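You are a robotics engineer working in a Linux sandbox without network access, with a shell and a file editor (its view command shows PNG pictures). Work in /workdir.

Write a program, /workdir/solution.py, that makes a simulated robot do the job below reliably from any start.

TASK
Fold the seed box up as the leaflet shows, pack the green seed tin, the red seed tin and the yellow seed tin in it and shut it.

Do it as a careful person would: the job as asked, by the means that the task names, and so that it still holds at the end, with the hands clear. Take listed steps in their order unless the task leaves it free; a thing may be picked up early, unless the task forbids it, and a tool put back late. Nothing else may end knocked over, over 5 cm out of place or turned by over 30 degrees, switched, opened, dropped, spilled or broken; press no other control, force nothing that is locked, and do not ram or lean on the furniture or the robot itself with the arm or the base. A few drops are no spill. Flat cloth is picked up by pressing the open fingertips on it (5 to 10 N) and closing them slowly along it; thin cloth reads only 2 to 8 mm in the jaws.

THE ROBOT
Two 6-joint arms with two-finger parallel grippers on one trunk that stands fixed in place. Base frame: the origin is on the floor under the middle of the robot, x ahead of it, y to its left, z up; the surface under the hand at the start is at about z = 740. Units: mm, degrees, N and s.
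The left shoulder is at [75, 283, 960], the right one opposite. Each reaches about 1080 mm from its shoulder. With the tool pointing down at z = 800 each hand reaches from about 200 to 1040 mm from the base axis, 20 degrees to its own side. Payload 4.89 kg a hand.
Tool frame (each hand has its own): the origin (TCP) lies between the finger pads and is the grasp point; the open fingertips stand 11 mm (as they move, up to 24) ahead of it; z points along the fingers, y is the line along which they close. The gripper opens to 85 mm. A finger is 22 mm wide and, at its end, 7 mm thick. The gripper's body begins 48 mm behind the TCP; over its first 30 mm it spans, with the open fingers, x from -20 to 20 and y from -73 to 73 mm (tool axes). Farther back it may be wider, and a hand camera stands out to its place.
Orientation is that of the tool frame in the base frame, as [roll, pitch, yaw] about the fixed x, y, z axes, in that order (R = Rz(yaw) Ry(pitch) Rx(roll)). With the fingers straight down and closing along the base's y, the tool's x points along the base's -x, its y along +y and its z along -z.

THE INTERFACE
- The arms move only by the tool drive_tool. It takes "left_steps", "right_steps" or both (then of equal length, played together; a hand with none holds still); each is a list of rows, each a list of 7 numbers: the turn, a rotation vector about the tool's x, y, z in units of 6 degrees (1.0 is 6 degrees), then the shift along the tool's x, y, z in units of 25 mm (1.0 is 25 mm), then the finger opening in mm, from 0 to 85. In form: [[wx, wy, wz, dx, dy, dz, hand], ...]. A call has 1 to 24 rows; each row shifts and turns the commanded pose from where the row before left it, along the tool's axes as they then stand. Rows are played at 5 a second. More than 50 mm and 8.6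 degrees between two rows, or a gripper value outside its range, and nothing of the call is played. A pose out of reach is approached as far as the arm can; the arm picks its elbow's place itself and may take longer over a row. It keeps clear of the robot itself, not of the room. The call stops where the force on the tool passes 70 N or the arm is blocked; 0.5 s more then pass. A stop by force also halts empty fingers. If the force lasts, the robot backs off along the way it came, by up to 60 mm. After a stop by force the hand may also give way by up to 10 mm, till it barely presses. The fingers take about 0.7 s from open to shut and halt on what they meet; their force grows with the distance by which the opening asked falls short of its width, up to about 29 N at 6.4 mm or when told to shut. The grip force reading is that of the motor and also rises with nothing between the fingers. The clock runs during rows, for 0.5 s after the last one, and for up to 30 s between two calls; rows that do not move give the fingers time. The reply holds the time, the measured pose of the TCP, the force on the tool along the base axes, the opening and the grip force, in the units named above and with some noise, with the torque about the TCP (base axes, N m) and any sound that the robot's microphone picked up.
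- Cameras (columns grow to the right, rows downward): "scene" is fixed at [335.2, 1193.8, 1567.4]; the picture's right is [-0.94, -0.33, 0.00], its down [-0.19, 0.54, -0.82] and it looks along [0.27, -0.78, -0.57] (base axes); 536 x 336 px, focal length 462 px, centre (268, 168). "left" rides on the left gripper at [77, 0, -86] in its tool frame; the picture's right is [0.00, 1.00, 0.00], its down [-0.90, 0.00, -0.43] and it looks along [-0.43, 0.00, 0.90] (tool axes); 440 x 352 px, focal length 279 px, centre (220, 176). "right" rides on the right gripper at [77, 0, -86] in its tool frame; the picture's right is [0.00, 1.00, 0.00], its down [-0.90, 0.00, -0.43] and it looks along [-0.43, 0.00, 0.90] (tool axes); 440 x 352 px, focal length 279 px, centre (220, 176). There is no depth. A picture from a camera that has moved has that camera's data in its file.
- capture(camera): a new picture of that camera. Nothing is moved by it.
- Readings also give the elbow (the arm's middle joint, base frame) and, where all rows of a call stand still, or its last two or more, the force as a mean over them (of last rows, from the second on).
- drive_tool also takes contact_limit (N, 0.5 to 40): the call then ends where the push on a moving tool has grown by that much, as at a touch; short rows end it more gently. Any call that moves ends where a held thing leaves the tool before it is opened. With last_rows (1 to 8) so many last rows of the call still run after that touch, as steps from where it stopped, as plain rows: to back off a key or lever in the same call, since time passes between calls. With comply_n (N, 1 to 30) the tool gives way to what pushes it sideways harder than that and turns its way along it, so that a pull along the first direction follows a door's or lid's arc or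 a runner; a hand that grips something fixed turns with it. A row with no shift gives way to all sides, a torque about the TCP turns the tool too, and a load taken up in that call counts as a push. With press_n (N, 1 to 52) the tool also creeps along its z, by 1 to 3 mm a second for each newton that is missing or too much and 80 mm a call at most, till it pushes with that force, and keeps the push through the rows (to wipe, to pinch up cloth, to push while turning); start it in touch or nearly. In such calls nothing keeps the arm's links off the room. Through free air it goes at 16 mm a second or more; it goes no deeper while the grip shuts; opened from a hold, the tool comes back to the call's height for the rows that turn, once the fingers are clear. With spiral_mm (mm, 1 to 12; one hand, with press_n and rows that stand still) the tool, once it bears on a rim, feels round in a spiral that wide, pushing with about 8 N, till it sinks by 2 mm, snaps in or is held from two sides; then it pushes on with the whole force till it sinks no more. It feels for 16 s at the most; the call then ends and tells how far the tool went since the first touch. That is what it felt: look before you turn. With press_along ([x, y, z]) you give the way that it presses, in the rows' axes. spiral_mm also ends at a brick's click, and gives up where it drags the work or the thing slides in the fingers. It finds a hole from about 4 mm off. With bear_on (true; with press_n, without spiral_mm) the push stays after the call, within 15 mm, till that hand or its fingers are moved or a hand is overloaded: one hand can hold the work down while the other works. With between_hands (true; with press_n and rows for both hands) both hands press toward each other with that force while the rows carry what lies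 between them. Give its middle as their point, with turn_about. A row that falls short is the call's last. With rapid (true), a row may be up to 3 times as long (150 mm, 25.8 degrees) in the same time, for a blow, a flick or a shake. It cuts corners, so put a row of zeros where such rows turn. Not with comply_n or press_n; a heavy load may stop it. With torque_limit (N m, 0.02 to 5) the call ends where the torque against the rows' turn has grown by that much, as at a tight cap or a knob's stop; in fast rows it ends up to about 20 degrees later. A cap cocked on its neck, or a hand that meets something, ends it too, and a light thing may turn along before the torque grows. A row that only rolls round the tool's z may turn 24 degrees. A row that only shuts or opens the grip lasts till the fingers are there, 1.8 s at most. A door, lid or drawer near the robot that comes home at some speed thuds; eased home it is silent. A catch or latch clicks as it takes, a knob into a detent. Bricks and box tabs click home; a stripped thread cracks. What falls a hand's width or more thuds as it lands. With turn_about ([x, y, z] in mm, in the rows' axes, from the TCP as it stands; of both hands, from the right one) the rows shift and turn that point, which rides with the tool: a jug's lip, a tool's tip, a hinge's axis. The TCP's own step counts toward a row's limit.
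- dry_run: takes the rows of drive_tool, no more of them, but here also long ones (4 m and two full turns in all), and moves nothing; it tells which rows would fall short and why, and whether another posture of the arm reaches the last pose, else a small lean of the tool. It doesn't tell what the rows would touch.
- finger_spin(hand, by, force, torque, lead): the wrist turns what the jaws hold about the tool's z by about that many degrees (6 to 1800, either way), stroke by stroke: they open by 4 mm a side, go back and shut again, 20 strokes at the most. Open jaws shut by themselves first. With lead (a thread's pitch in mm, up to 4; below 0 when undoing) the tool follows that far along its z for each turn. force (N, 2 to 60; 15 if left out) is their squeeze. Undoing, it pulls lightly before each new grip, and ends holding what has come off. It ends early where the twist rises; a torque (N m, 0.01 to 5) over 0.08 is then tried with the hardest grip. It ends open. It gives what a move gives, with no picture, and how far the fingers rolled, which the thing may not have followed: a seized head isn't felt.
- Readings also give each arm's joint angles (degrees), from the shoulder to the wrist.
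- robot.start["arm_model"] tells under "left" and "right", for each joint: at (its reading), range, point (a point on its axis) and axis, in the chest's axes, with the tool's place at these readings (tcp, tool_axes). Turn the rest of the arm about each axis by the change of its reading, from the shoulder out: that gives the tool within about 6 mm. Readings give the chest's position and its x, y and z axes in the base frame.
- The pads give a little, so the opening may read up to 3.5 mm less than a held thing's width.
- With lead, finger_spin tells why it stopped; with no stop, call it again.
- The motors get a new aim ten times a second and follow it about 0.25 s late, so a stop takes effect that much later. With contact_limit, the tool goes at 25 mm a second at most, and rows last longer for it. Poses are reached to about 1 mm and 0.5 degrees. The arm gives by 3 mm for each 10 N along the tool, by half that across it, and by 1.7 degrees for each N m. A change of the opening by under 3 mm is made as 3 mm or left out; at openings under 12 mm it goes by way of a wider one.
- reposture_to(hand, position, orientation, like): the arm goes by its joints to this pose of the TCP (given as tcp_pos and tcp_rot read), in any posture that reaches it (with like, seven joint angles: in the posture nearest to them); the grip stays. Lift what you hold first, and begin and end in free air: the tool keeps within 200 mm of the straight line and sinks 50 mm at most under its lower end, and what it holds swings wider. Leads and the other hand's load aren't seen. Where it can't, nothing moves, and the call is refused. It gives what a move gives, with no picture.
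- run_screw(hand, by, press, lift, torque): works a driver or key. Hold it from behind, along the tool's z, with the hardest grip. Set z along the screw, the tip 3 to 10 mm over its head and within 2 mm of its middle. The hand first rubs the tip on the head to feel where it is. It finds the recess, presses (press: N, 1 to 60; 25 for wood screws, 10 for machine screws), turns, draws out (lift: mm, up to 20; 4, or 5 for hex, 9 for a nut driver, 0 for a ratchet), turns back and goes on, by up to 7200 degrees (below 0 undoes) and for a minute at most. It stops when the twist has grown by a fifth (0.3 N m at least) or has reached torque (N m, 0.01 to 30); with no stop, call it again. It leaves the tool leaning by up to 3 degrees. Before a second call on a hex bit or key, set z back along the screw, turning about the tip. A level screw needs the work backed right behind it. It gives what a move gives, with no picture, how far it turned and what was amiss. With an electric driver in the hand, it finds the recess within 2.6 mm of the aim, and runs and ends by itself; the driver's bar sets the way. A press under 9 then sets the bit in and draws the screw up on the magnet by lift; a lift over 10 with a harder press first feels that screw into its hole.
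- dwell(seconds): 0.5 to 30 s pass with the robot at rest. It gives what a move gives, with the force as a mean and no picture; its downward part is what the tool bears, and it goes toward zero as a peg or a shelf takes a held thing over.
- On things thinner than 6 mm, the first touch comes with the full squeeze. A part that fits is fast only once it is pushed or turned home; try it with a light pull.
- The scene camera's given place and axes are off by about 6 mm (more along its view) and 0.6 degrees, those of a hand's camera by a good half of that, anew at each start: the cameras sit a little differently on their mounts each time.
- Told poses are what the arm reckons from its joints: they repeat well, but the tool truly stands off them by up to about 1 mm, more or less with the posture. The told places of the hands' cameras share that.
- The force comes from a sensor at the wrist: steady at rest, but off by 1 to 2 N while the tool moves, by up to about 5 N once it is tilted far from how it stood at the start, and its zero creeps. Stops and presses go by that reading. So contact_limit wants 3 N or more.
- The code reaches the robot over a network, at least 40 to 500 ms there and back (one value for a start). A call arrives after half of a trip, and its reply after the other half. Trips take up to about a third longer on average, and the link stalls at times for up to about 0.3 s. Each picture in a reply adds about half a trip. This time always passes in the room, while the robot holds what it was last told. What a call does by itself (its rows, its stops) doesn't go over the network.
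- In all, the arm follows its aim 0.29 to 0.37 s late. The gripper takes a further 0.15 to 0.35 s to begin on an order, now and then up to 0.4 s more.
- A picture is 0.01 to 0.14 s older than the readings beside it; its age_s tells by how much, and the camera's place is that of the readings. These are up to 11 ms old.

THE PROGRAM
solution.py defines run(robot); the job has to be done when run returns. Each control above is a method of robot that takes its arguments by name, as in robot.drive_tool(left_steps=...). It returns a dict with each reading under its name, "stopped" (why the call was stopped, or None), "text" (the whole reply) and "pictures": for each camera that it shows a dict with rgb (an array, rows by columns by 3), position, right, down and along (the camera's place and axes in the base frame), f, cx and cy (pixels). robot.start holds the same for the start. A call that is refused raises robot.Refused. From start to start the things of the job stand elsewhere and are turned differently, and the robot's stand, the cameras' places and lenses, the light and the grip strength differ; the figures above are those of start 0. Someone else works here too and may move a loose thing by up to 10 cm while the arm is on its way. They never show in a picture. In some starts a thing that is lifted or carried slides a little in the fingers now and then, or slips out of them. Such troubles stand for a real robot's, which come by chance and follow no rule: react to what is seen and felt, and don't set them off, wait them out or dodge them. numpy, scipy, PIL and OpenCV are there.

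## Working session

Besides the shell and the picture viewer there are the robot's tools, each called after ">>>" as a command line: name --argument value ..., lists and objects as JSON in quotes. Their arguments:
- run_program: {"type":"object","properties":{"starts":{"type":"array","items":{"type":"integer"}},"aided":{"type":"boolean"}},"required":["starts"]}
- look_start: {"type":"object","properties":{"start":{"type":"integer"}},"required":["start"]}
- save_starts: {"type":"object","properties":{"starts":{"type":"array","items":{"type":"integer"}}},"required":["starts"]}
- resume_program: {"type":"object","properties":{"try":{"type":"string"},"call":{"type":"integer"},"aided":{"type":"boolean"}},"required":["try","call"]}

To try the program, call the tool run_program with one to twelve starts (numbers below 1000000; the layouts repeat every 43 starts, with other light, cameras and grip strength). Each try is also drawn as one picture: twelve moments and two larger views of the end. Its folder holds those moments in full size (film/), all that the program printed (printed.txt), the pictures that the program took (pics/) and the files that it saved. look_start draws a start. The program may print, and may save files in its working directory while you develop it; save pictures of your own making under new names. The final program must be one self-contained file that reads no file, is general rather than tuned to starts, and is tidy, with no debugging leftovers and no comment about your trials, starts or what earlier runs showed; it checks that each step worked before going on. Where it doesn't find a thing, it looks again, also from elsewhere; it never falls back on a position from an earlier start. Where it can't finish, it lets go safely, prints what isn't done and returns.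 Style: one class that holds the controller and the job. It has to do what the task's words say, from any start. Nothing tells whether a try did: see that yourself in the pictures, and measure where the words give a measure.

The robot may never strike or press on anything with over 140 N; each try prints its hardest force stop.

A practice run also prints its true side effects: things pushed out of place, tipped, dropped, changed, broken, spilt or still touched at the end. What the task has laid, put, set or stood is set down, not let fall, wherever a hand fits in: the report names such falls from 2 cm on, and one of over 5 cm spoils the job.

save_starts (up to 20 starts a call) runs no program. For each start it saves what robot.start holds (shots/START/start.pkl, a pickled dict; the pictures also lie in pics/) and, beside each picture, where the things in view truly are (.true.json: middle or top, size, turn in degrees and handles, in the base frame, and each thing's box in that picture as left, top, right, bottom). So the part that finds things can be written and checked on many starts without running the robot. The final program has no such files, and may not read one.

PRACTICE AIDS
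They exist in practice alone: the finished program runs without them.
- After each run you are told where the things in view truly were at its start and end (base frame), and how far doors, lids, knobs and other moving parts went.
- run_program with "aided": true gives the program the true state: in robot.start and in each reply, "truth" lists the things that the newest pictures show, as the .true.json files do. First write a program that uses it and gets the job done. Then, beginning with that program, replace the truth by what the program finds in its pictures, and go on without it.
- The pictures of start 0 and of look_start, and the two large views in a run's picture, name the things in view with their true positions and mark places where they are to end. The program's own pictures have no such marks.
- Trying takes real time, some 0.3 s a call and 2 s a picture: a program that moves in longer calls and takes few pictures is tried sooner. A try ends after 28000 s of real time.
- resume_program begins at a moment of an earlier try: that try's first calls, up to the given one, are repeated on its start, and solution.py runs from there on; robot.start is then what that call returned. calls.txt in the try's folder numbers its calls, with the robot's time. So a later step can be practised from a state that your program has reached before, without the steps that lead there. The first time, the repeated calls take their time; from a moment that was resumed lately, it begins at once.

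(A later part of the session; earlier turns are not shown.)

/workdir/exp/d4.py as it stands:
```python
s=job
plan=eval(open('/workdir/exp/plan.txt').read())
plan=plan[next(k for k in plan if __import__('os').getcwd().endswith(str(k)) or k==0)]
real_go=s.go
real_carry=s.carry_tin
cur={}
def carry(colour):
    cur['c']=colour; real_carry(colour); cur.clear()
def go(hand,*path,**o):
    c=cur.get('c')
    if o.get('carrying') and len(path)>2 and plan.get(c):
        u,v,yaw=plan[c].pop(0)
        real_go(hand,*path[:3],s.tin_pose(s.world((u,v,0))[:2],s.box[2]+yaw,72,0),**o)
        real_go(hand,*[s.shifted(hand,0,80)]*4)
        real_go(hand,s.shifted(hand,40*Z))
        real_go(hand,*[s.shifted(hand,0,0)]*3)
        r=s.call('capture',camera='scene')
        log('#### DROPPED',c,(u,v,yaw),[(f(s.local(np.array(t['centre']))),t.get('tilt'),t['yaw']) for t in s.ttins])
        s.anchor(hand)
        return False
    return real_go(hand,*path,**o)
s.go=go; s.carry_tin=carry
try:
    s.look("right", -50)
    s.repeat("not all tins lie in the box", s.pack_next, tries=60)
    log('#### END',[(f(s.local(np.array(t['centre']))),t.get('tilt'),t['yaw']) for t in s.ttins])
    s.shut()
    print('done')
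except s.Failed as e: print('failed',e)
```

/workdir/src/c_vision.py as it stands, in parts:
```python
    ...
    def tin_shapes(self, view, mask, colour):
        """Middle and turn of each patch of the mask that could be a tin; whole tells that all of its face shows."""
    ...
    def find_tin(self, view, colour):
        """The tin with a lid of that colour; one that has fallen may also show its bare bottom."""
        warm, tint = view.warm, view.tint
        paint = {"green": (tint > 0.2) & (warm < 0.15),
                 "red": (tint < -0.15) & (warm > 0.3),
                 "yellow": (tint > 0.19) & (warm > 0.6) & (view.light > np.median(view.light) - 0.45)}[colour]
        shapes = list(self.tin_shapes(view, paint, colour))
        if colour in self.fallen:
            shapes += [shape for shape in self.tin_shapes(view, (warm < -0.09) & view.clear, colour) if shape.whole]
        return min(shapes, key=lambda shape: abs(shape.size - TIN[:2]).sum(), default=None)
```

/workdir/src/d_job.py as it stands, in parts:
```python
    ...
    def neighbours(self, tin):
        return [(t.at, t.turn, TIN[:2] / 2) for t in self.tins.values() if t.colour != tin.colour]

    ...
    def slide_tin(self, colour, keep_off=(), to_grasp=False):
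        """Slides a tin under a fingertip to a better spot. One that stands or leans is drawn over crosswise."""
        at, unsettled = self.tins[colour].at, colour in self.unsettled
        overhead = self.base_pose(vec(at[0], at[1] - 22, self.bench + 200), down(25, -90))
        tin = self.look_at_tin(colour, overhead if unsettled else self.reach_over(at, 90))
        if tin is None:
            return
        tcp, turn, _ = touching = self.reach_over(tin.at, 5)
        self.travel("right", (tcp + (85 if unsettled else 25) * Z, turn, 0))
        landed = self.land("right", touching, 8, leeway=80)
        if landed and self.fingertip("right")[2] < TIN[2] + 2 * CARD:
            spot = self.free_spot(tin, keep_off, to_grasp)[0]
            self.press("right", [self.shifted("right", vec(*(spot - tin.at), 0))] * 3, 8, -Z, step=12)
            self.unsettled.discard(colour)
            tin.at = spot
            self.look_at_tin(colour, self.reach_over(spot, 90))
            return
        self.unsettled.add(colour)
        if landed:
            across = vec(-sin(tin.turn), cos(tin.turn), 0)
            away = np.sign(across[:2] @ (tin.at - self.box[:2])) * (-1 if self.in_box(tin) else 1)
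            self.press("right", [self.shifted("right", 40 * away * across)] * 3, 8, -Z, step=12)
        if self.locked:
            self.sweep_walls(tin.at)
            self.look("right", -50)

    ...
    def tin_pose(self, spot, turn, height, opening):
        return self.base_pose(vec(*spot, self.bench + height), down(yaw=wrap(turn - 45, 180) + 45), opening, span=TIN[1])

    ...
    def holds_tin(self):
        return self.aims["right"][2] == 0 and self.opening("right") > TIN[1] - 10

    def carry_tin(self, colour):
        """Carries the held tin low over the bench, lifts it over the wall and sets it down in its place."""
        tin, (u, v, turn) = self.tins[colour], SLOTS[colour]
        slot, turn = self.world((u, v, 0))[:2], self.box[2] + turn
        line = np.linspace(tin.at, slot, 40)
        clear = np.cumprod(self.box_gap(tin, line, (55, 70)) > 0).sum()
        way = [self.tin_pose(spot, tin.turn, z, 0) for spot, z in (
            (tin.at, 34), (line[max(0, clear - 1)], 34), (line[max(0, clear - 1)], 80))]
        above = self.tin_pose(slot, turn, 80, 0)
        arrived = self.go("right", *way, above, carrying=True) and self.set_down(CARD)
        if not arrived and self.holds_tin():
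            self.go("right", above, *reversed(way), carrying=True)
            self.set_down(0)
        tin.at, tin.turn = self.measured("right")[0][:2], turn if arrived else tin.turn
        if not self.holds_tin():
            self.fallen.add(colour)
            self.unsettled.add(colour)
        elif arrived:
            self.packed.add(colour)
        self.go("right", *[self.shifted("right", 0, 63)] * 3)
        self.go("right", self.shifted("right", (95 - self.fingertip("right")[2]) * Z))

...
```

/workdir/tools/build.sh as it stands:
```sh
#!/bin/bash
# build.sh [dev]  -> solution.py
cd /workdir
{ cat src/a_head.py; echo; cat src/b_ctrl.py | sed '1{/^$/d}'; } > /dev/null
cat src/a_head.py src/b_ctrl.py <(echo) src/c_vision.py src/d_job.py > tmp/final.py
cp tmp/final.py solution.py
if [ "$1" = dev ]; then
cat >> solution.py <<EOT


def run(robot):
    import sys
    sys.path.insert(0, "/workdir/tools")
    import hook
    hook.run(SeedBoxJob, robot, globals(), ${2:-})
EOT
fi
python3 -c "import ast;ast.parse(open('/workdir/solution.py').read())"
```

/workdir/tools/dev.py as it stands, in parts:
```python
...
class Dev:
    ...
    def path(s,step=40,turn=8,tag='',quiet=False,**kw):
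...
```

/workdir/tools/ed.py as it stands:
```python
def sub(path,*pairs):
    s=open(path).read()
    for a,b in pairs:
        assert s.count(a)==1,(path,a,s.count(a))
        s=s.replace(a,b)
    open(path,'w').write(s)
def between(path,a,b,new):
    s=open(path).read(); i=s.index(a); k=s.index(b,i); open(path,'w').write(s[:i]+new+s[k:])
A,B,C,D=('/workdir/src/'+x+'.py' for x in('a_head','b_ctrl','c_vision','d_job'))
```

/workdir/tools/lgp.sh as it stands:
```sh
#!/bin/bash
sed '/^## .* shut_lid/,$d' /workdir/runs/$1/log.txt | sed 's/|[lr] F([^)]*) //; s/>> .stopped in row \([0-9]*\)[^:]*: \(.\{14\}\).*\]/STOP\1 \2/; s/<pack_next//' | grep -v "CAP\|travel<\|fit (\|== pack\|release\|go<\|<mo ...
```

>>> resume_program --try "045_start62" --call 232 --aided true

```text
start 62: the program ran to its end; ended at 760 s after 162 calls; force stops 0; side effects: sb tin on the floor; sb tin was dropped, not set down; picture: runs/050_start62/film.png
truly, at the start (base frame, mm): seed box middle [713.0, 176.0, 741.0], turned -4.0 degrees; seed tin middle [684.0, -119.0, 749.0], turned 108.0 degrees; seed box inside top [713.0, 177.0, 743.0], turned -4.0 degrees; seed tin middle [836.0, -110.0, 749.0], turned -120.0 degrees; seed tin middle [789.0, -223.0, 749.0], turned 34.0 degrees; seed box left back ear middle [599.0, 300.0, 741.0], turned to 0.0 degrees (shut 90.0, open 0.0); seed box left side middle [591.0, 183.0, 741.0], turned to 0.0 degrees (shut 90.0, open 0.0); seed box back wall middle [721.0, 293.0, 741.0], turned to -0.0 degrees (shut 90.0, open 0.0); seed box left lid wing middle [616.0, 415.0, 741.0], turned to 0.0 degrees (shut 90.0, open 0.0); seed box lid middle [728.0, 404.0, 741.0], turned to 0.0 degrees (shut 90.0, open 0.0); seed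 box left front ear middle [584.0, 66.0, 741.0], turned to -0.0 degrees (shut 90.0, open 0.0); seed box right back ear middle [842.0, 284.0, 741.0], turned to 0.0 degrees (shut 90.0, open 0.0); seed box front wall middle [706.0, 59.0, 741.0], turned to -0.0 degrees (shut 90.0, open 0.0); seed box inner wall middle [702.0, 1.0, 741.0], turned to -0.0 degrees (shut 90.0, open 0.0); seed box right side middle [835.0, 168.0, 741.0], turned to 0.0 degrees (shut 90.0, open 0.0); seed box wall top middle [704.0, 30.0, 741.0], turned to -0.0 degrees (shut 90.0, open 0.0)
truly, at the end (base frame, mm): seed box middle [659.0, 196.0, 741.0], turned -2.0 degrees; seed tin middle [643.0, 530.0, 9.0], turned -152.0 degrees; seed box inside top [659.0, 198.0, 743.0], turned -2.0 degrees; seed tin middle [836.0, -110.0, 749.0], turned -120.0 degrees; seed tin middle [789.0, -223.0, 749.0], turned 34.0 degrees; seed box lid flap middle [668.0, 488.0, 872.0], turned to 49.4 degrees (shut 90.0, open 0.0); seed box lid middle [666.0, 408.0, 809.0], turned to -1.9 degrees (shut 90.0, open 0.0); seed box left lid wing middle [573.0, 404.0, 828.0], turned to 89.9 degrees (shut 90.0, open 0.0); seed box right lid wing middle [757.0, 398.0, 828.0], turned to 92.2 degrees (shut 90.0, open 0.0); seed box back wall middle [662.0, 310.0, 755.0], turned to 30.7 degrees (shut 90.0, open 0.0); seed box left back ear middle [593.0, 283.0, 767.0], turned to 97.9 degrees (shut 90.0, open 0.0); seed box right back ear middle [730.0, 278.0, 767.0], turned to 97.9 degrees (shut 90.0, open 0.0); seed box wall top middle [656.0, 108.0, 793.0], turned to 87.5 degrees (shut 90.0, open 0.0)
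truly, parts that move: seed box left back ear turns from 90 (shut) to 0 (open) degrees: 0 at the start, 0 to 98.1 on the way, 97.9 at the end; seed box left side turns from 90 (shut) to 0 (open) degrees: 0 at the start, 0 to 90.2 on the way, 90.2 at the end; seed box back wall turns from 90 (shut) to 0 (open) degrees: -0 at the start, -0 to 35.2 on the way, 30.7 at the end; seed box left lid wing turns from 90 (shut) to 0 (open) degrees: 0 at the start, 0 to 89.9 on the way, 89.9 at the end; seed box lid turns from 90 (shut) to 0 (open) degrees: 0 at the start, -1.9 to 0 on the way, -1.9 at the end; seed box left front ear turns from 90 (shut) to 0 (open) degrees: -0 at the start, -0 to 89.6 on the way, 89.6 at the end; seed box right back ear turns from 90 (shut) to 0 (open) degrees: 0 at the start, 0 to 98 on the way, 97.9 at the end; seed box front wall turns from 90 (shut) to 0 (open) degrees: -0 at the start, -0 to 89.4 on the way, 89.4 at the end
resumed /workdir/runs/045_start62/s232_pack.pkl
318 blocked pack_next() a pose was out of reach
failed the green tin was not found
```

```bash
cd /workdir; tools/lgp.sh 050_start62 | grep -v "^## \|take_tin\|carry_tin" | cut -c1-190 | head -120
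```

```text
      tin green (684,-117) -72 (85.4,56.8) whole err(-0.1,2.1) -0
      tin green (685,-119) -71 (85.9,55.8) whole err(0.7,0.0) 1
#### DROPPED green (90, -10, 5) [('(79.4,-15.9,43.0)', 58, -1.0), ('(189,-296,9.0)', 0, -120.0), ('(145,-410,9.0)', 0, 34.0)]
      tin green (731,171) 90 (68.6,50.3) part err(-3.7,-2.0) -89
      tin green (732,172) 90 (67.5,53.8) part err(-2.6,-1.5) -89
256 537 land<slide_tin conta=6 |r11 (75.3,-18.6,61.7) w0.0 e(0.4,-0.2,38.0) STOP8 the forc ['sto  BOX(660.8,191.9,-0.6)
257 539 press<bear_down press=8 |r6 (74.1,-19.2,58.0) w0.0 e(-1.2,-0.3,-1.8) F(-4.4,0.5,9.0) 
258 541 press<slide_tin press=8 |r6 (34.2,-21.1,38.3) w0.0 e(0.0,-0.3,-15.2) 
261 548 sweep_walls<slide_tin conta=8 |r9 (82.3,-17.5,61.8) w29.9 
      tin green (713,173) -1 (81.1,54.3) whole err(0.5,-0.1) -0
      tin green (712,172) -0 (82.1,53.5) whole err(-0.1,-0.9) 1
268 563 land<slide_tin conta=6 |r11 (50.8,-18.7,24.1) w0.0 STOP11 the for ['stop 
269 565 press<bear_down press=8 |r6 (50.8,-18.7,24.0) w0.0 e(0.2,0.2,1.9) F(0.6,1.1,8.2) 
270 566 press<slide_tin press=8 |r5 (20.2,-20.8,24.2) w0.0 e(2.0,0.6,4.4) F(2.2,0.4,8.1) 
      tin green (684,172) -1 (85.8,54.2) whole err(2.6,0.8) 0
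      tin green (683,171) -0 (85.2,55.1) whole err(1.9,-0.4) 1
#### DROPPED green (-90, -10, 175) [('(-61.7,-11.1,45.0)', 88, -5.0)]
      tin green (613,178) 85 (67.9,8.5) part err(14.6,-2.1) -90
      tin green (601,179) 85 (68.0,8.5) part err(2.8,-1.1) 90
293 600 land<slide_tin conta=6 |r11 (-58.7,-12.1,85.8) w0.0 e(0.6,0.1,61.8) STOP5 the forc ['sto 
294 602 press<bear_down press=8 |r6 (-58.9,-12.0,85.8) w0.0 e(-0.1,0.3,2.0) F(1.6,1.3,7.9) 
295 604 press<slide_tin press=8 |r6 (-19.8,-15.7,84.6) w0.0 e(-0.6,0.3,3.0) F(1.6,1.1,5.4) 
298 611 sweep_walls<slide_tin conta=8 |r9 (-61.1,-11.8,61.2) w29.9 
      tin green (655,174) -5 (84.0,54.6) whole err(2.2,0.4) 0
      tin green (654,174) -5 (85.1,54.8) whole err(0.8,-0.2) -0
305 625 land<slide_tin conta=6 |r11 (-7.6,-17.1,23.9) w0.0 
306 627 press<bear_down press=8 |r6 (-7.8,-17.4,22.3) w0.0 F(1.0,-0.2,8.8) 
307 628 press<slide_tin press=8 |r3 (-6.9,-17.0,22.4) w0.0 e(-1.5,0.3,4.8) F(-3.2,-0.5,8.2) 
      tin green (657,175) -5 (84.3,53.7) whole err(2.7,0.9) -0
      tin green (656,174) -5 (82.8,54.8) whole err(2.0,-0.2) -0
319 646 let_go |l3 (-0.5,370,270) w10.0 
320 647 let_go |l2 (-0.2,405,330) w10.0 
321 649 let_go |r3 (102,-21.2,111) w85.2 
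322 650 let_go |r2 (100,-22.5,134) w84.8 e(-1.8,-1.2,-47.2) >> None ['right hand out of reach, approached as far as the arm can: row 1 (row 1: joint 3 at its end (1 is at the shoul'] 
323 651 let_go |r3 (100,-22.6,134) w85.2 
324 652 let_go |r2 (99,-23.8,145) w84.8 e(-0.6,-1.4,-58.6) >> None ['right hand out of reach, approached as far as the arm can: row 1 (row 1: joint 3 at its end (1 is at the shoul'] 
      tin green (825,188) 90 (77.0,40.9) part err(51.1,2.1) -89
      tin green (794,199) -90 (65.7,12.1) part err(19.8,13.4) -89
      tin green (794,199) -90 (65.5,12.1) part err(20.0,13.3) -89
337 668 land<slide_tin conta=6 |r4 (132,9.0,44.6) w0.0 e(0.5,0.1,21.6) STOP3 the forc ['sto BW=33 BOX(627.6,194.9,-2.3)
338 669 press<bear_down press=8 |r6 (131,8.1,37.9) w0.0 e(-0.6,-0.8,-4.9) F(0.2,2.4,8.3) 
339 671 press<slide_tin press=8 |r6 (170,8.6,18.2) w0.0 e(-0.3,0.5,-15.1) 
342 678 sweep_walls<slide_tin conta=8 |r9 (131,10.2,60.7) w29.9 
347 689 land<drag_box conta=6 |l7 (-0.2,39.8,7.7) w0.0 
348 691 press<bear_down press=12 |l6 (-1.2,40.9,1.3) w0.0 e(-1.0,0.8,-4.7) F(0.6,-1.2,12.2) 
350 693 press<drag_box press=12 |l5 (38.7,43.5,1.5) w0.0 e(-0.3,0.0,6.5) F(-5.3,-1.8,10.9) BW=31 BOX(648.7,195.6,-2.1)
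352 695 press<drag_box press=12 |l3 (31.0,43.2,1.9) w0.0 e(-0.4,0.4,6.2) F(-4.4,-0.8,9.9)  BOX(658.7,196.4,-1.8)
      tin green (800,186) -0 (83.5,57.2) whole err(1.4,-0.7) 2
361 714 land<slide_tin conta=6 |r11 (141,-4.2,24.3) w0.0 
362 716 press<bear_down press=8 |r6 (141,-4.3,24.3) w0.0 e(0.6,0.9,3.0) F(0.4,2.4,7.3) 
363 720 press<slide_tin press=8 |r15 (153,-153,24.0) w0.0 e(1.1,2.4,3.5) F(-1.7,4.8,7.6) 
      tin green (807,37.3) -2 (85.2,55.2) whole err(1.5,0.3) -0
      tin green (806,37.1) -3 (84.3,55.6) whole err(0.9,0.1) -1
#### DROPPED green (-103, -20, 160) [('(-27.6,334,-731)', 0, -152.0), ('(189,-299,9.0)', 0, -120.0)]
```

```bash
cd /workdir && python3 - <<'E'
import sys; sys.path.insert(0,'tools')
from ed import *
sub(D,('''        above = self.tin_pose(slot, turn, 80, 0)
''','''        above = self.tin_pose(slot, turn, 80, 0)
        self.unsettled.add(colour)
'''),('''        if not self.holds_tin():
            self.fallen.add(colour)
            self.unsettled.add(colour)
        elif arrived:
            self.packed.add(colour)
''','''        if not self.holds_tin():
            self.fallen.add(colour)
        elif arrived:
            self.unsettled.discard(colour)
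            self.packed.add(colour)
'''),('''(85 if unsettled else 25) * Z''','''(25 if tin.whole and not unsettled else 85) * Z'''))
E
echo '{0:{"green":[(0,-90,90),(20,-82,20)],"red":[(85,-78,135),(60,-84,100),(0,30,60)],"yellow":[(45,-85,70),(20,0,0),(88,-25,0)]}}' > exp/plan.txt; tools/build.sh dev 'script="/workdir/exp/d4.py"'
```

```text
(no output)
```

>>> resume_program --try "045_start62" --call 232 --aided true

```text
start 62: the program ran to its end; ended at 1281 s after 536 calls; force stops 0; side effects: none; picture: runs/051_start62/film.png
truly, at the start (base frame, mm): seed box middle [713.0, 176.0, 741.0], turned -4.0 degrees; seed tin middle [684.0, -119.0, 749.0], turned 108.0 degrees; seed box inside top [713.0, 177.0, 743.0], turned -4.0 degrees; seed tin middle [836.0, -110.0, 749.0], turned -120.0 degrees; seed tin middle [789.0, -223.0, 749.0], turned 34.0 degrees; seed box left back ear middle [599.0, 300.0, 741.0], turned to 0.0 degrees (shut 90.0, open 0.0); seed box left side middle [591.0, 183.0, 741.0], turned to 0.0 degrees (shut 90.0, open 0.0); seed box back wall middle [721.0, 293.0, 741.0], turned to -0.0 degrees (shut 90.0, open 0.0); seed box left lid wing middle [616.0, 415.0, 741.0], turned to 0.0 degrees (shut 90.0, open 0.0); seed box lid middle [728.0, 404.0, 741.0], turned to 0.0 degrees (shut 90.0, open 0.0); seed box left front ear middle [584.0, 66.0, 741.0], turned to -0.0 degrees (shut 90.0, open 0.0); seed box right back ear middle [842.0, 284.0, 741.0], turned to 0.0 degrees (shut 90.0, open 0.0); seed box front wall middle [706.0, 59.0, 741.0], turned to -0.0 degrees (shut 90.0, open 0.0); seed box inner wall middle [702.0, 1.0, 741.0], turned to -0.0 degrees (shut 90.0, open 0.0); seed box right side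 middle [835.0, 168.0, 741.0], turned to 0.0 degrees (shut 90.0, open 0.0); seed box wall top middle [704.0, 30.0, 741.0], turned to -0.0 degrees (shut 90.0, open 0.0)
truly, at the end (base frame, mm): seed box middle [666.0, 203.0, 741.0], turned -1.0 degrees; seed tin middle [678.0, 214.0, 752.0], turned 152.0 degrees; seed box inside top [666.0, 204.0, 743.0], turned -1.0 degrees; seed tin middle [718.0, 264.0, 753.0], turned -11.0 degrees; seed box wall top middle [664.0, 114.0, 793.0], turned to 87.6 degrees (shut 90.0, open 0.0); seed box left side middle [569.0, 205.0, 767.0], turned to 90.1 degrees (shut 90.0, open 0.0); seed box inner wall middle [664.0, 118.0, 768.0], turned to 91.6 degrees (shut 90.0, open 0.0); seed box front wall middle [663.0, 111.0, 767.0], turned to 89.4 degrees (shut 90.0, open 0.0); seed box left back ear middle [600.0, 289.0, 767.0], turned to 97.8 degrees (shut 90.0, open 0.0); seed box right side middle [763.0, 200.0, 767.0], turned to 89.1 degrees (shut 90.0, open 0.0); seed box right back ear middle [737.0, 293.0, 767.0], turned to 83.0 degrees (shut 90.0, open 0.0); seed box back wall middle [669.0, 317.0, 754.0], turned to 28.0 degrees (shut 90.0, open 0.0); seed box lid flap middle [673.0, 499.0, 863.0], turned to 49.2 degrees (shut 90.0, open 0.0); seed box left lid wing middle [579.0, 413.0, 823.0], turned to 89.7 degrees (shut 90.0, open 0.0); seed box lid middle [671.0, 417.0, 804.0], turned to -1.6 degrees (shut 90.0, open 0.0); seed box right lid wing middle [762.0, 409.0, 823.0], turned to 92.2 degrees (shut 90.0, open 0.0)
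truly, parts that move: seed box left back ear turns from 90 (shut) to 0 (open) degrees: 0 at the start, 0 to 98.1 on the way, 97.8 at the end; seed box left side turns from 90 (shut) to 0 (open) degrees: 0 at the start, 0 to 90.2 on the way, 90.1 at the end; seed box back wall turns from 90 (shut) to 0 (open) degrees: -0 at the start, -0 to 35.2 on the way, 28 at the end; seed box left lid wing turns from 90 (shut) to 0 (open) degrees: 0 at the start, 0 to 89.9 on the way, 89.7 at the end; seed box lid turns from 90 (shut) to 0 (open) degrees: 0 at the start, -1.6 to 0 on the way, -1.6 at the end; seed box left front ear turns from 90 (shut) to 0 (open) degrees: -0 at the start, -0 to -0 on the way, -0 at the end; seed box right back ear turns from 90 (shut) to 0 (open) degrees: 0 at the start, 0 to 98 on the way, 83 at the end; seed box front wall turns from 90 (shut) to 0 (open) degrees: -0 at the start, -0 to 89.4 on the way, 89.4 at the end
resumed /workdir/runs/045_start62/s232_pack.pkl
failed not all tins lie in the box
```

```bash
cd /workdir; tools/lgp.sh 051_start62 | grep -v "^## \|take_tin\|carry_tin\|bear_down" | cut -c1-170 | head -130
```

```text
      tin green (684,-116) -72 (82.7,57.0) whole err(-0.3,2.8) 0
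      tin green (685,-119) -72 (85.7,55.8) whole err(0.7,-0.4) 0
#### DROPPED green (0, -90, 90) [('(-1.5,-124,42.0)', 88, 88.0), ('(189,-296,9.0)', 0, -120.0), ('(145,-410,9.0)', 0, 34.0)]
      tin green (650,51.7) -2 (65.5,8.0) part err(-0.6,-15.3) -90
      tin green (651,63.4) 0 (66.2,9.1) part err(0.4,-3.6) -88
256 536 land<slide_tin conta=6 |r11 (-1.3,-128,82.7) w0.0 e(0.2,0.1,58.7) STOP5 the forc ['sto 
258 539 press<slide_tin press=8 |r6 (0.3,-169,79.1) w0.0 F(-0.5,-2.0,6.2) 
261 547 sweep_walls<slide_tin conta=8 |r9 (-0.9,-102,57.0) w29.9 
      tin green (652,18.0) 88 (86.0,55.4) whole err(0.6,-1.0) 0
      tin green (652,18.4) 89 (86.9,55.8) whole err(0.5,-0.6) 1
267 562 land<slide_tin conta=6 |r11 (-0.8,-173,24.8) w0.0 
269 565 press<slide_tin press=8 |r3 (-2.2,-180,17.6) w0.0 e(-0.3,0.4,3.8) F(-0.4,1.5,9.0) 
      tin green (651,12.7) 88 (85.7,54.7) whole err(0.8,-0.3) 0
      tin green (650,13.1) 89 (85.6,55.0) whole err(0.4,0.1) 1
#### DROPPED green (20, -82, 20) [('(4.3,-22.7,12.0)', 0, -174.0)]
      tin green (662,167) 6 (84.3,54.6) whole err(1.8,-0.7) 0
      tin green (660,167) 6 (84.5,54.6) whole err(0.3,-0.7) -0
290 602 land<slide_tin conta=6 |r11 (4.1,-23.6,24.0) w0.0 
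292 605 press<slide_tin press=8 |r3 (4.0,-21.6,22.1) w0.0 e(0.8,-0.4,4.2) F(0.4,-2.8,7.9) 
      tin green (662,170) 6 (85.4,54.3) whole err(2.0,0.2) -0
      tin green (662,170) 6 (84.6,55.3) whole err(1.9,-0.1) 0
      tin green (656,240) -2 (82.8,53.8) whole err(1.5,1.3) 0
      tin red (836,-110) 60 (85.8,56.2) whole err(0.0,-0.2) -0
#### DROPPED red (85, -78, 135) [('(-2.6,47.8,12.0)', 0, 178.0), ('(85.9,-76.8,63.0)', 3, -46.0), ('(144,-410,9.0)', 0, 34.0)]
      tin green (657,240) -1 (82.8,53.8) whole err(2.4,1.2) 1
      tin red (657,240) -1 (82.8,53.8) whole err(2.4,1.2) 1
      tin green (657,240) -1 (82.8,53.8) whole err(2.4,1.2) 1
      tin green (658,240) -1 (87.1,54.6) whole err(3.3,1.3) 1
325 658 land<slide_tin conta=6 |r4 (-1.4,49.3,24.6) w0.0 
327 662 press<slide_tin press=8 |r9 (6.4,-27.0,24.6) w0.0 e(-0.5,1.9,4.1) F(-0.6,3.6,6.7) 
      tin green (663,163) -1 (85.1,53.8) whole err(2.6,0.4) 1
      tin green (663,163) -2 (85.2,53.8) whole err(2.7,0.2) 0
334 669 land<slide_tin conta=6 |r4 (6.5,-27.8,24.7) w0.0 
336 673 press<slide_tin press=8 |r9 (-2.3,42.7,22.4) w0.0 e(0.4,-0.1,3.4) F(0.5,-2.9,6.9) 
      tin green (656,235) -1 (86.0,54.8) whole err(3.2,0.8) 0
      tin green (656,235) -1 (86.2,54.8) whole err(3.4,1.1) -0
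342 680 land<slide_tin conta=6 |r4 (-3.1,43.6,24.4) w0.0 
344 684 press<slide_tin press=8 |r9 (11.1,-31.6,24.4) w0.0 e(-0.1,1.0,3.9) F(-3.0,3.4,9.9) 
      tin green (668,158) -1 (85.4,54.1) whole err(2.0,0.2) -0
      tin green (668,158) -1 (85.4,53.7) whole err(1.5,0.2) -0
351 692 land<slide_tin conta=6 |r4 (11.1,-32.9,23.7) w0.0 
353 696 press<slide_tin press=8 |r9 (6.7,37.6,22.1) w0.0 e(1.2,-1.4,4.0) F(0.6,-3.2,8.3) 
      tin green (666,229) -1 (86.4,54.4) whole err(3.3,1.4) 0
      tin green (666,230) -1 (86.7,54.4) whole err(3.0,1.6) 0
360 704 land<slide_tin conta=6 |r4 (7.6,38.4,24.3) w0.0 
362 708 press<slide_tin press=8 |r9 (23.5,-35.0,24.4) w0.0 e(0.3,1.4,4.2) F(-1.9,3.3,6.4) 
      tin green (679,155) -2 (85.7,53.9) whole err(2.1,-0.0) -1
      tin green (679,155) -1 (85.0,53.7) whole err(1.7,-0.1) -0
368 714 land<slide_tin conta=6 |r4 (22.6,-35.5,43.8) w0.0 e(-0.2,0.2,19.8) STOP3 the forc ['sto 
370 718 press<slide_tin press=8 |r6 (22.4,3.5,26.0) w0.0 e(0.8,-0.3,-13.3) 
373 725 sweep_walls<slide_tin conta=8 |r9 (23.2,-51.5,56.8) w29.9 
      tin green (678,154) -2 (81.5,54.0) whole err(0.9,-0.3) -1
      tin red (678,154) -2 (81.5,54.0) whole err(0.9,-0.3) -1
      tin green (676,155) -0 (81.2,53.8) whole err(-1.0,0.7) 1
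379 740 land<slide_tin conta=6 |r11 (20.2,-35.4,37.2) w0.0 e(-0.2,1.0,13.3) STOP11 the for ['stop 
381 745 press<slide_tin press=8 |r9 (8.4,31.9,22.2) w0.0 e(1.2,-2.3,5.2) F(1.8,-4.1,9.3) RBE=86
      tin green (672,226) -1 (90.8,57.9) whole err(3.4,1.0) 1
      tin green (671,224) -1 (87.2,57.1) whole err(2.0,-0.7) 1
      tin green (668,216) -7 (84.8,54.1) whole err(0.7,-0.1) 0
393 766 land<slide_tin conta=6 |r11 (9.3,24.0,24.1) w0.0 
395 771 press<slide_tin press=8 |r9 (-48.8,-22.5,24.0) w0.0 e(0.4,0.0,3.9) F(2.1,2.1,7.5) 
      tin green (610,172) -7 (84.2,54.3) whole err(1.8,0.8) 0
      tin green (610,172) -7 (84.2,53.9) whole err(2.0,0.7) -0
402 779 land<slide_tin conta=6 |r4 (-45.0,-20.9,23.6) w0.0 
404 783 press<slide_tin press=8 |r9 (17.9,26.8,20.8) w0.0 e(-0.2,-0.7,3.6) F(-2.4,-2.4,8.6) BW=29 RBE=83 BOX(661.2,196.3,-1.4)
      tin green (674,213) -12 (86.7,56.0) whole err(3.5,0.3) -1
      tin green (673,214) -11 (86.9,55.5) whole err(3.3,0.7) 0
411 791 land<slide_tin conta=6 |r4 (15.8,21.8,24.2) w0.0 
413 795 press<slide_tin press=8 |r10 (-43.1,-37.2,24.3) w0.0 e(1.5,1.1,4.2) F(1.5,2.9,7.7) 
      tin green (612,156) -11 (84.5,53.8) whole err(1.5,-0.2) -0
      tin green (611,156) -12 (84.8,54.0) whole err(1.4,-0.1) -1
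419 802 land<slide_tin conta=6 |r4 (-43.5,-36.5,23.9) w0.0 
421 807 press<slide_tin press=8 |r10 (10.1,31.6,20.6) w0.0 e(-0.1,0.4,4.0) F(-1.0,-2.4,8.0)  BOX(665.9,201.6,-1.4)
      tin green (667,222) -11 (86.7,56.0) whole err(3.3,1.8) -0
      tin green (667,221) -11 (87.0,55.7) whole err(3.5,1.5) -0
428 815 land<slide_tin conta=6 |r4 (9.0,29.6,23.9) w0.0 
430 819 press<slide_tin press=8 |r9 (-32.4,-32.6,24.1) w0.0 e(0.5,1.4,4.2) F(1.1,3.6,7.6) 
      tin green (622,159) -11 (84.9,53.8) whole err(1.4,0.5) -0
      tin green (622,160) -12 (84.7,53.8) whole err(1.5,0.5) -1
436 826 land<slide_tin conta=6 |r4 (-32.3,-32.6,23.9) w0.0 
438 830 press<slide_tin press=8 |r9 (9.9,35.2,20.7) w0.0 e(0.1,-0.1,3.6) F(-1.9,-3.4,9.8) 
      tin green (668,224) -14 (86.6,55.6) whole err(3.7,0.7) 0
      tin green (668,224) -14 (86.7,56.1) whole err(3.9,0.8) 0
445 838 land<slide_tin conta=6 |r4 (9.5,31.7,24.1) w0.0 STOP4 the forc ['sto 
447 843 press<slide_tin press=8 |r9 (-32.3,-33.0,24.2) w0.0 e(0.8,1.4,4.1) F(1.9,3.4,7.6) 
      tin green (622,159) -14 (84.9,53.9) whole err(2.3,0.3) -0
      tin green (622,159) -14 (84.8,53.8) whole err(2.2,0.3) -0
454 850 land<slide_tin conta=6 |r4 (-32.9,-33.6,24.2) w0.0 
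456 855 press<slide_tin press=8 |r9 (21.9,26.2,20.9) w0.0 e(-0.4,-1.3,3.8) F(-0.9,-2.2,7.0) 
      tin green (680,218) -15 (86.3,55.6) whole err(3.3,0.1) -1
      tin green (680,218) -15 (86.6,55.8) whole err(3.4,0.1) -1
462 862 land<slide_tin conta=6 |r4 (22.1,27.1,24.4) w0.0 
464 866 press<slide_tin press=8 |r9 (-32.5,-32.6,24.5) w0.0 e(0.4,1.2,3.7) F(0.2,3.2,8.9) 
      tin green (623,160) -14 (84.9,53.8) whole err(1.6,0.6) -0
      tin green (623,160) -14 (85.0,53.7) whole err(1.6,0.5) -0
471 874 land<slide_tin conta=6 |r4 (-31.8,-33.3,24.6) w0.0 
473 878 press<slide_tin press=8 |r9 (22.4,26.4,20.9) w0.0 e(0.3,-1.2,3.8) F(-0.9,-2.4,7.2) 
      tin green (681,219) -14 (86.8,55.8) whole err(3.2,0.5) -0
      tin green (681,218) -15 (86.3,56.1) whole err(2.7,0.1) -1
480 886 land<slide_tin conta=6 |r4 (22.2,26.9,24.5) w0.0 
482 891 press<slide_tin press=8 |r9 (-31.8,-32.5,24.6) w0.0 e(1.1,1.6,4.4) F(1.6,3.2,8.3) 
      tin green (624,160) -14 (84.8,53.9) whole err(1.8,0.2) 0
      tin green (624,160) -14 (84.4,54.0) whole err(1.8,0.3) 0
488 897 land<slide_tin conta=6 |r4 (-31.4,-32.0,25.0) w0.0 
490 901 press<slide_tin press=8 |r9 (17.2,30.9,21.0) w0.0 e(-0.8,-0.6,3.9) F(-0.9,-3.1,6.8)  BOX(666.9,203.3,-1.4)
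      tin green (677,222) -14 (87.5,55.8) whole err(3.5,1.4) 0
      tin green (676,222) -15 (86.2,55.8) whole err(2.7,1.3) -1
497 909 land<slide_tin conta=6 |r4 (17.4,31.0,24.4) w0.0 
499 914 press<slide_tin press=8 |r9 (-32.7,-32.1,24.5) w0.0 e(0.2,1.8,3.8) F(1.2,3.6,8.1) 
      tin green (623,160) -14 (84.5,53.8) whole err(1.5,-0.0) 0
      tin green (623,160) -14 (84.7,53.8) whole err(1.7,-0.1) 0
506 921 land<slide_tin conta=6 |r4 (-31.5,-32.6,24.1) w0.0 
508 926 press<slide_tin press=8 |r9 (23.3,26.0,20.8) w0.0 e(1.2,-1.7,4.0) F(-1.4,-2.8,8.5) 
      tin green (681,218) -13 (87.0,55.7) whole err(3.4,0.2) 0
      tin green (681,218) -13 (87.0,55.8) whole err(3.5,0.2) -0
515 934 land<slide_tin conta=6 |r4 (23.3,27.0,24.6) w0.0 
517 938 press<slide_tin press=8 |r9 (-31.7,-32.5,24.4) w0.0 e(1.2,1.5,3.8) F(1.8,2.9,8.0) 
      tin green (623,160) -13 (84.4,53.8) whole err(2.1,0.6) 0
      tin green (623,160) -13 (84.5,53.8) whole err(2.2,0.7) 0
523 944 land<slide_tin conta=6 |r4 (-31.9,-32.6,24.2) w0.0 
525 948 press<slide_tin press=8 |r9 (18.4,30.8,20.8) w0.0 e(0.5,-0.7,3.9) F(-0.1,-3.3,6.6) 
      tin green (677,222) -12 (87.2,55.5) whole err(3.7,1.1) 1
      tin green (677,222) -13 (86.9,55.9) whole err(3.8,1.1) -0
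532 956 land<slide_tin conta=6 |r4 (18.4,30.8,24.5) w0.0 
534 960 press<slide_tin press=8 |r9 (-32.7,-32.1,24.5) w0.0 e(0.3,2.0,4.0) F(1.8,3.0,8.3) 
      tin green (622,160) -12 (84.7,53.7) whole err(1.5,0.8) -0
      tin green (622,160) -13 (84.6,53.8) whole err(2.0,0.7) -1
541 968 land<slide_tin conta=6 |r4 (-32.6,-32.4,24.8) w0.0 
543 972 press<slide_tin press=8 |r9 (18.0,31.3,20.7) w0.0 e(-0.0,-0.0,3.8) F(-0.9,-2.9,6.7) 
      tin green (676,223) -13 (87.0,55.8) whole err(3.3,0.7) -1
```

```bash
cd /workdir && python3 - <<'E'
import sys; sys.path.insert(0,'tools')
from ed import *
sub(C,('''            shapes += [shape for shape in self.tin_shapes(view, (warm < -0.09) & view.clear, colour) if shape.whole]
''','''            shapes += [bare for bare in self.tin_shapes(view, (warm < -0.09) & view.clear, colour) if bare.whole
                       and all(np.linalg.norm(bare.at - at) > 30 for at, *_ in self.neighbours(bare))]
'''))
E
echo '{0:{"green":[(20,-82,20)],"red":[(85,-78,135),(60,-84,100),(0,30,60)],"yellow":[(45,-85,70),(20,0,0),(88,-25,0)]}}' > exp/plan.txt; tools/build.sh dev 'script="/workdir/exp/d4.py"'
```

```text
(no output)
```

>>> resume_program --try "045_start62" --call 232 --aided true

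```text
start 62: the program ran to its end; ended at 1829 s after 702 calls; force stops 0; side effects: none; picture: runs/052_start62/film.png
truly, at the start (base frame, mm): seed box middle [713.0, 176.0, 741.0], turned -4.0 degrees; seed tin middle [684.0, -119.0, 749.0], turned 108.0 degrees; seed box inside top [713.0, 177.0, 743.0], turned -4.0 degrees; seed tin middle [836.0, -110.0, 749.0], turned -120.0 degrees; seed tin middle [789.0, -223.0, 749.0], turned 34.0 degrees; seed box left back ear middle [599.0, 300.0, 741.0], turned to 0.0 degrees (shut 90.0, open 0.0); seed box left side middle [591.0, 183.0, 741.0], turned to 0.0 degrees (shut 90.0, open 0.0); seed box back wall middle [721.0, 293.0, 741.0], turned to -0.0 degrees (shut 90.0, open 0.0); seed box left lid wing middle [616.0, 415.0, 741.0], turned to 0.0 degrees (shut 90.0, open 0.0); seed box lid middle [728.0, 404.0, 741.0], turned to 0.0 degrees (shut 90.0, open 0.0); seed box left front ear middle [584.0, 66.0, 741.0], turned to -0.0 degrees (shut 90.0, open 0.0); seed box right back ear middle [842.0, 284.0, 741.0], turned to 0.0 degrees (shut 90.0, open 0.0); seed box front wall middle [706.0, 59.0, 741.0], turned to -0.0 degrees (shut 90.0, open 0.0); seed box inner wall middle [702.0, 1.0, 741.0], turned to -0.0 degrees (shut 90.0, open 0.0); seed box right side middle [835.0, 168.0, 741.0], turned to 0.0 degrees (shut 90.0, open 0.0); seed box wall top middle [704.0, 30.0, 741.0], turned to -0.0 degrees (shut 90.0, open 0.0)
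truly, at the end (base frame, mm): seed box middle [655.0, 198.0, 741.0], turned 2.0 degrees; seed tin middle [600.0, 247.0, 752.0], turned 3.0 degrees; seed box inside top [655.0, 199.0, 743.0], turned 2.0 degrees; seed tin middle [686.0, 179.0, 752.0], turned 54.0 degrees; seed box lid flap middle [644.0, 486.0, 876.0], turned to 49.3 degrees (shut 90.0, open 0.0); seed box wall top middle [658.0, 109.0, 793.0], turned to 87.6 degrees (shut 90.0, open 0.0); seed box left front ear middle [591.0, 107.0, 767.0], turned to 89.6 degrees (shut 90.0, open 0.0); seed box inner wall middle [658.0, 113.0, 768.0], turned to 91.6 degrees (shut 90.0, open 0.0); seed box front wall middle [658.0, 106.0, 767.0], turned to 89.4 degrees (shut 90.0, open 0.0); seed box left side middle [558.0, 194.0, 767.0], turned to 90.1 degrees (shut 90.0, open 0.0); seed box left back ear middle [584.0, 279.0, 767.0], turned to 97.8 degrees (shut 90.0, open 0.0); seed box right side middle [751.0, 201.0, 767.0], turned to 90.2 degrees (shut 90.0, open 0.0); seed box right back ear middle [720.0, 285.0, 767.0], turned to 97.7 degrees (shut 90.0, open 0.0); seed box lid middle [647.0, 408.0, 812.0], turned to -1.6 degrees (shut 90.0, open 0.0); seed box back wall middle [651.0, 311.0, 755.0], turned to 31.7 degrees (shut 90.0, open 0.0); seed box left lid wing middle [555.0, 397.0, 831.0], turned to 89.7 degrees (shut 90.0, open 0.0)
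truly, parts that move: seed box left back ear turns from 90 (shut) to 0 (open) degrees: 0 at the start, 0 to 98.1 on the way, 97.8 at the end; seed box left side turns from 90 (shut) to 0 (open) degrees: 0 at the start, 0 to 90.2 on the way, 90.1 at the end; seed box back wall turns from 90 (shut) to 0 (open) degrees: -0 at the start, -0 to 35.2 on the way, 31.7 at the end; seed box left lid wing turns from 90 (shut) to 0 (open) degrees: 0 at the start, 0 to 89.9 on the way, 89.7 at the end; seed box lid turns from 90 (shut) to 0 (open) degrees: 0 at the start, -1.6 to 0 on the way, -1.6 at the end; seed box left front ear turns from 90 (shut) to 0 (open) degrees: -0 at the start, -0 to 89.6 on the way, 89.6 at the end; seed box right back ear turns from 90 (shut) to 0 (open) degrees: 0 at the start, 0 to 98 on the way, 97.7 at the end; seed box front wall turns from 90 (shut) to 0 (open) degrees: -0 at the start, -0 to 89.5 on the way, 89.4 at the end
resumed /workdir/runs/045_start62/s232_pack.pkl
failed not all tins lie in the box
```

```bash
cd /workdir; tools/lgp.sh 052_start62 | grep -v "^## \|take_tin\|carry_tin\|bear_down" | cut -c1-170 | head -90
```

```text
      tin green (684,-117) -72 (83.7,56.9) whole err(-0.2,2.5) -0
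      tin green (685,-119) -72 (85.6,55.8) whole err(0.7,-0.1) 0
#### DROPPED green (20, -82, 20) [('(6.6,-24.8,12.0)', 180, 4.0), ('(188,-296,9.0)', 0, -120.0), ('(145,-410,9.0)', 0, 34.0)]
      tin green (664,165) 4 (84.2,54.8) whole err(1.6,-0.6) 0
      tin green (662,165) 4 (84.9,54.7) whole err(-0.3,-0.5) 0
254 535 land<slide_tin conta=6 |r11 (6.0,-26.2,23.6) w0.0 
256 538 press<slide_tin press=8 |r3 (4.3,-21.8,22.5) w0.0 e(1.2,-0.9,4.5) F(1.4,-2.9,9.0) 
      tin green (663,171) 5 (84.3,53.9) whole err(3.0,0.8) -0
      tin green (662,170) 5 (83.8,54.8) whole err(2.1,0.0) -0
      tin green (658,240) -2 (83.3,54.5) whole err(2.3,1.2) 0
      tin red (836,-110) 60 (85.6,56.0) whole err(0.2,-0.4) -0
#### DROPPED red (85, -78, 135) [('(-1.4,47.9,12.0)', 180, -2.0), ('(86.2,-76.5,63.0)', 3, -47.0), ('(145,-410,9.0)', 0, 34.0)]
      tin green (658,240) -1 (84.5,54.0) whole err(2.1,1.0) 1
      tin red (740,112) -45 (102,67.9) part err(0.5,0.1) 2
288 594 land<slide_tin conta=6 |r11 (86.1,-76.0,74.8) w0.0 e(0.4,0.9,50.9) STOP6 the forc ['sto 
290 598 press<slide_tin press=8 |r6 (57.5,-106,65.7) w0.0 e(-0.3,-0.5,-5.0) 
293 605 sweep_walls<slide_tin conta=8 |r9 (81.2,-76.7,61.6) w29.9 
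295 612 sweep_walls<slide_tin conta=8 |r9 (86.3,-52.6,56.6) w29.9 
      tin green (658,240) -1 (84.4,54.0) whole err(2.0,1.0) 1
      tin red (706,60.1) -19 (87.2,57.7) whole err(0.3,0.1) 1
      tin red (706,60.0) -19 (86.8,57.9) whole err(-0.3,0.0) 1
301 627 land<slide_tin conta=6 |r11 (53.3,-129,23.3) w0.0 
303 631 press<slide_tin press=8 |r8 (48.1,-189,17.8) w0.0 e(1.0,1.6,4.0) F(0.2,3.5,8.9) 
      tin red (700,-0.4) -20 (86.1,56.0) whole err(0.6,-0.4) 0
      tin red (699,-0.4) -20 (85.6,56.0) whole err(0.2,-0.4) 0
#### DROPPED red (60, -84, 100) [('(-1.0,48.2,12.0)', 180, -2.0), ('(58.8,-84.1,64.0)', 3, 99.0), ('(145,-410,9.0)', 0, 34.0)]
      tin green (658,240) -1 (83.7,54.2) whole err(2.4,1.4) 1
      tin red (712,104) -81 (102,68.9) part err(0.5,-0.7) -0
324 667 land<slide_tin conta=6 |r11 (59.1,-84.3,73.3) w0.0 e(0.3,0.6,49.3) STOP6 the forc ['sto 
326 671 press<slide_tin press=8 |r6 (96.7,-76.7,73.3) w0.0 e(-1.1,0.9,4.4) F(-3.4,-0.3,8.4)  BOX(681.5,195.0,2.3)
329 678 sweep_walls<slide_tin conta=8 |r9 (80.9,-84.5,61.4) w29.9 
331 685 sweep_walls<slide_tin conta=8 |r9 (60.1,-51.5,56.2) w29.9 
      tin green (679,243) 3 (83.5,54.0) whole err(2.4,1.6) 1
      tin red (713,161) 62 (87.7,58.4) whole err(2.8,0.5) 0
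336 698 land<drag_box conta=6 |l7 (0.4,40.0,20.7) w0.0 e(0.4,-0.1,12.7) STOP7 the force ['st 
339 701 press<drag_box press=12 |l4 (-26.6,41.7,20.6) w0.0 e(1.8,-0.3,6.1) F(3.8,-1.3,10.3) 
341 703 press<drag_box press=12 |l4 (-54.2,44.1,20.6) w0.0 e(1.8,-0.1,5.5) F(4.8,-1.5,10.7)  BOX(678.0,195.2,2.4)
      tin green (625,242) 3 (81.1,53.7) whole err(2.0,-0.6) 1
      tin red (708,159) 63 (88.0,59.4) whole err(1.8,-1.7) 1
348 715 land<drag_box conta=6 |l7 (0.3,39.7,7.9) w0.0 
351 718 press<drag_box press=12 |l3 (-18.0,42.9,1.5) w0.0 e(4.0,-0.2,6.4) F(4.9,-0.9,12.9) BW=32 BOX(656.7,196.4,2.1)
      tin green (602,244) 3 (80.7,53.8) whole err(2.4,-0.5) 1
      tin red (688,161) 63 (88.1,59.2) whole err(1.8,-2.0) 1
      tin red (686,162) 62 (88.6,57.7) whole err(0.1,-0.9) 0
360 737 land<slide_tin conta=6 |r11 (27.6,-35.3,23.5) w0.0 
362 741 press<slide_tin press=8 |r4 (29.9,-15.2,22.9) w0.0 e(0.2,-1.1,4.3) F(-0.1,-1.8,7.8) 
      tin red (690,183) 62 (88.2,57.5) whole err(2.9,0.5) 0
      tin red (688,184) 62 (86.5,57.1) whole err(1.1,0.9) 0
#### DROPPED red (0, 30, 60) [('(-53.4,51.4,12.0)', 180, 2.0), ('(51.1,1.9,12.0)', 180, 55.0)]
      tin green (710,200) 55 (84.9,54.6) whole err(3.7,1.0) 0
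      tin red (602,246) 2 (79.9,53.9) whole err(2.2,1.4) 0
      tin green (710,200) 55 (84.9,54.6) whole err(3.7,1.0) 0
      tin green (710,201) 55 (85.9,54.2) whole err(4.4,1.6) 0
384 771 land<slide_tin conta=6 |r4 (55.4,2.9,24.9) w0.0 
386 775 press<slide_tin press=8 |r5 (29.4,-17.6,24.7) w0.0 e(0.2,0.7,4.4) F(1.1,1.8,8.0) 
      tin green (684,179) 58 (84.5,54.1) whole err(2.7,1.0) 0
      tin green (682,179) 58 (83.0,54.7) whole err(1.1,1.3) 0
      tin green (683,179) 58 (84.3,54.1) whole err(2.4,0.6) 0
      tin red (603,247) 2 (80.1,54.4) whole err(1.5,1.5) 0
      tin green (682,178) 58 (85.0,54.5) whole err(0.5,0.0) 0
406 814 land<slide_tin conta=6 |r11 (26.2,-18.1,24.3) w0.0 
408 818 press<slide_tin press=8 |r3 (29.5,-17.3,23.3) w0.0 e(-0.2,1.1,4.3) F(-1.2,-0.3,7.7) 
      tin green (687,180) 58 (84.7,54.3) whole err(3.2,1.0) -0
      tin green (686,180) 58 (83.7,54.6) whole err(1.6,1.2) -0
      tin green (688,180) 58 (84.8,54.3) whole err(2.5,0.6) -0
      tin red (603,247) 3 (81.6,54.2) whole err(1.5,1.7) 1
      tin green (686,179) 57 (85.4,54.7) whole err(0.8,-0.1) -1
429 858 land<slide_tin conta=6 |r11 (30.8,-17.6,24.0) w0.0 
431 861 press<slide_tin press=8 |r3 (30.7,-17.8,23.5) w0.0 e(1.1,0.5,3.7) F(1.2,1.2,8.3) 
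      tin green (688,180) 58 (84.5,54.2) whole err(3.5,0.7) -0
      tin green (686,180) 58 (82.9,54.6) whole err(1.1,1.0) -0
      tin green (688,179) 58 (84.7,54.4) whole err(2.3,0.4) -0
      tin red (602,247) 2 (79.3,54.4) whole err(2.4,1.8) 0
      tin green (686,179) 57 (85.1,54.7) whole err(0.3,-0.4) -1
451 900 land<slide_tin conta=6 |r11 (30.5,-18.0,24.5) w0.0 
453 903 press<slide_tin press=8 |r3 (30.3,-17.9,23.4) w0.0 e(0.8,0.4,4.2) F(1.4,1.2,8.2) 
      tin green (689,180) 58 (85.0,54.1) whole err(3.8,0.7) -0
      tin green (687,180) 58 (83.3,54.6) whole err(1.8,1.0) -0
      tin green (688,179) 57 (84.6,54.3) whole err(2.2,-0.1) 0
      tin red (603,247) 2 (80.4,54.3) whole err(2.6,1.7) 0
      tin green (686,178) 58 (85.3,54.9) whole err(0.4,-1.1) 1
473 943 land<slide_tin conta=6 |r11 (31.6,-18.7,24.2) w0.0 
475 946 press<slide_tin press=8 |r3 (31.5,-18.5,23.5) w0.0 e(1.8,-0.2,3.5) F(2.4,-0.9,8.7) 
      tin green (689,179) 57 (84.7,54.3) whole err(3.6,0.3) 0
      tin green (687,179) 57 (84.2,54.8) whole err(1.9,0.4) 0
      tin green (689,178) 57 (84.8,53.9) whole err(2.9,0.4) 0
      tin red (603,247) 2 (80.4,54.3) whole err(2.6,1.7) 0
      tin green (687,178) 58 (85.1,54.8) whole err(0.7,0.0) 1
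495 986 land<slide_tin conta=6 |r11 (31.2,-18.4,23.4) w0.0 
497 989 press<slide_tin press=8 |r3 (30.7,-17.9,23.3) w0.0 e(1.1,0.5,4.5) F(2.7,-1.4,7.3) 
```

```bash
cd /workdir && cp -r src bak/src_052 && python3 tools/mock.py 1 43 44 2>&1 | tail -8; tools/build.sh dev
```

```text
Traceback (most recent call last):
  File "/workdir/tools/mock.py", line 72, in <module>
    for a in sys.argv[2:]: go(int(a),int(sys.argv[1]))
                           ~~^^^^^^^^^^^^^^^^^^^^^^^^^
  File "/workdir/tools/mock.py", line 49, in go
    L=lay[str(n)]; r=Robot(n)
      ~~~^^^^^^^^
KeyError: '43'
```

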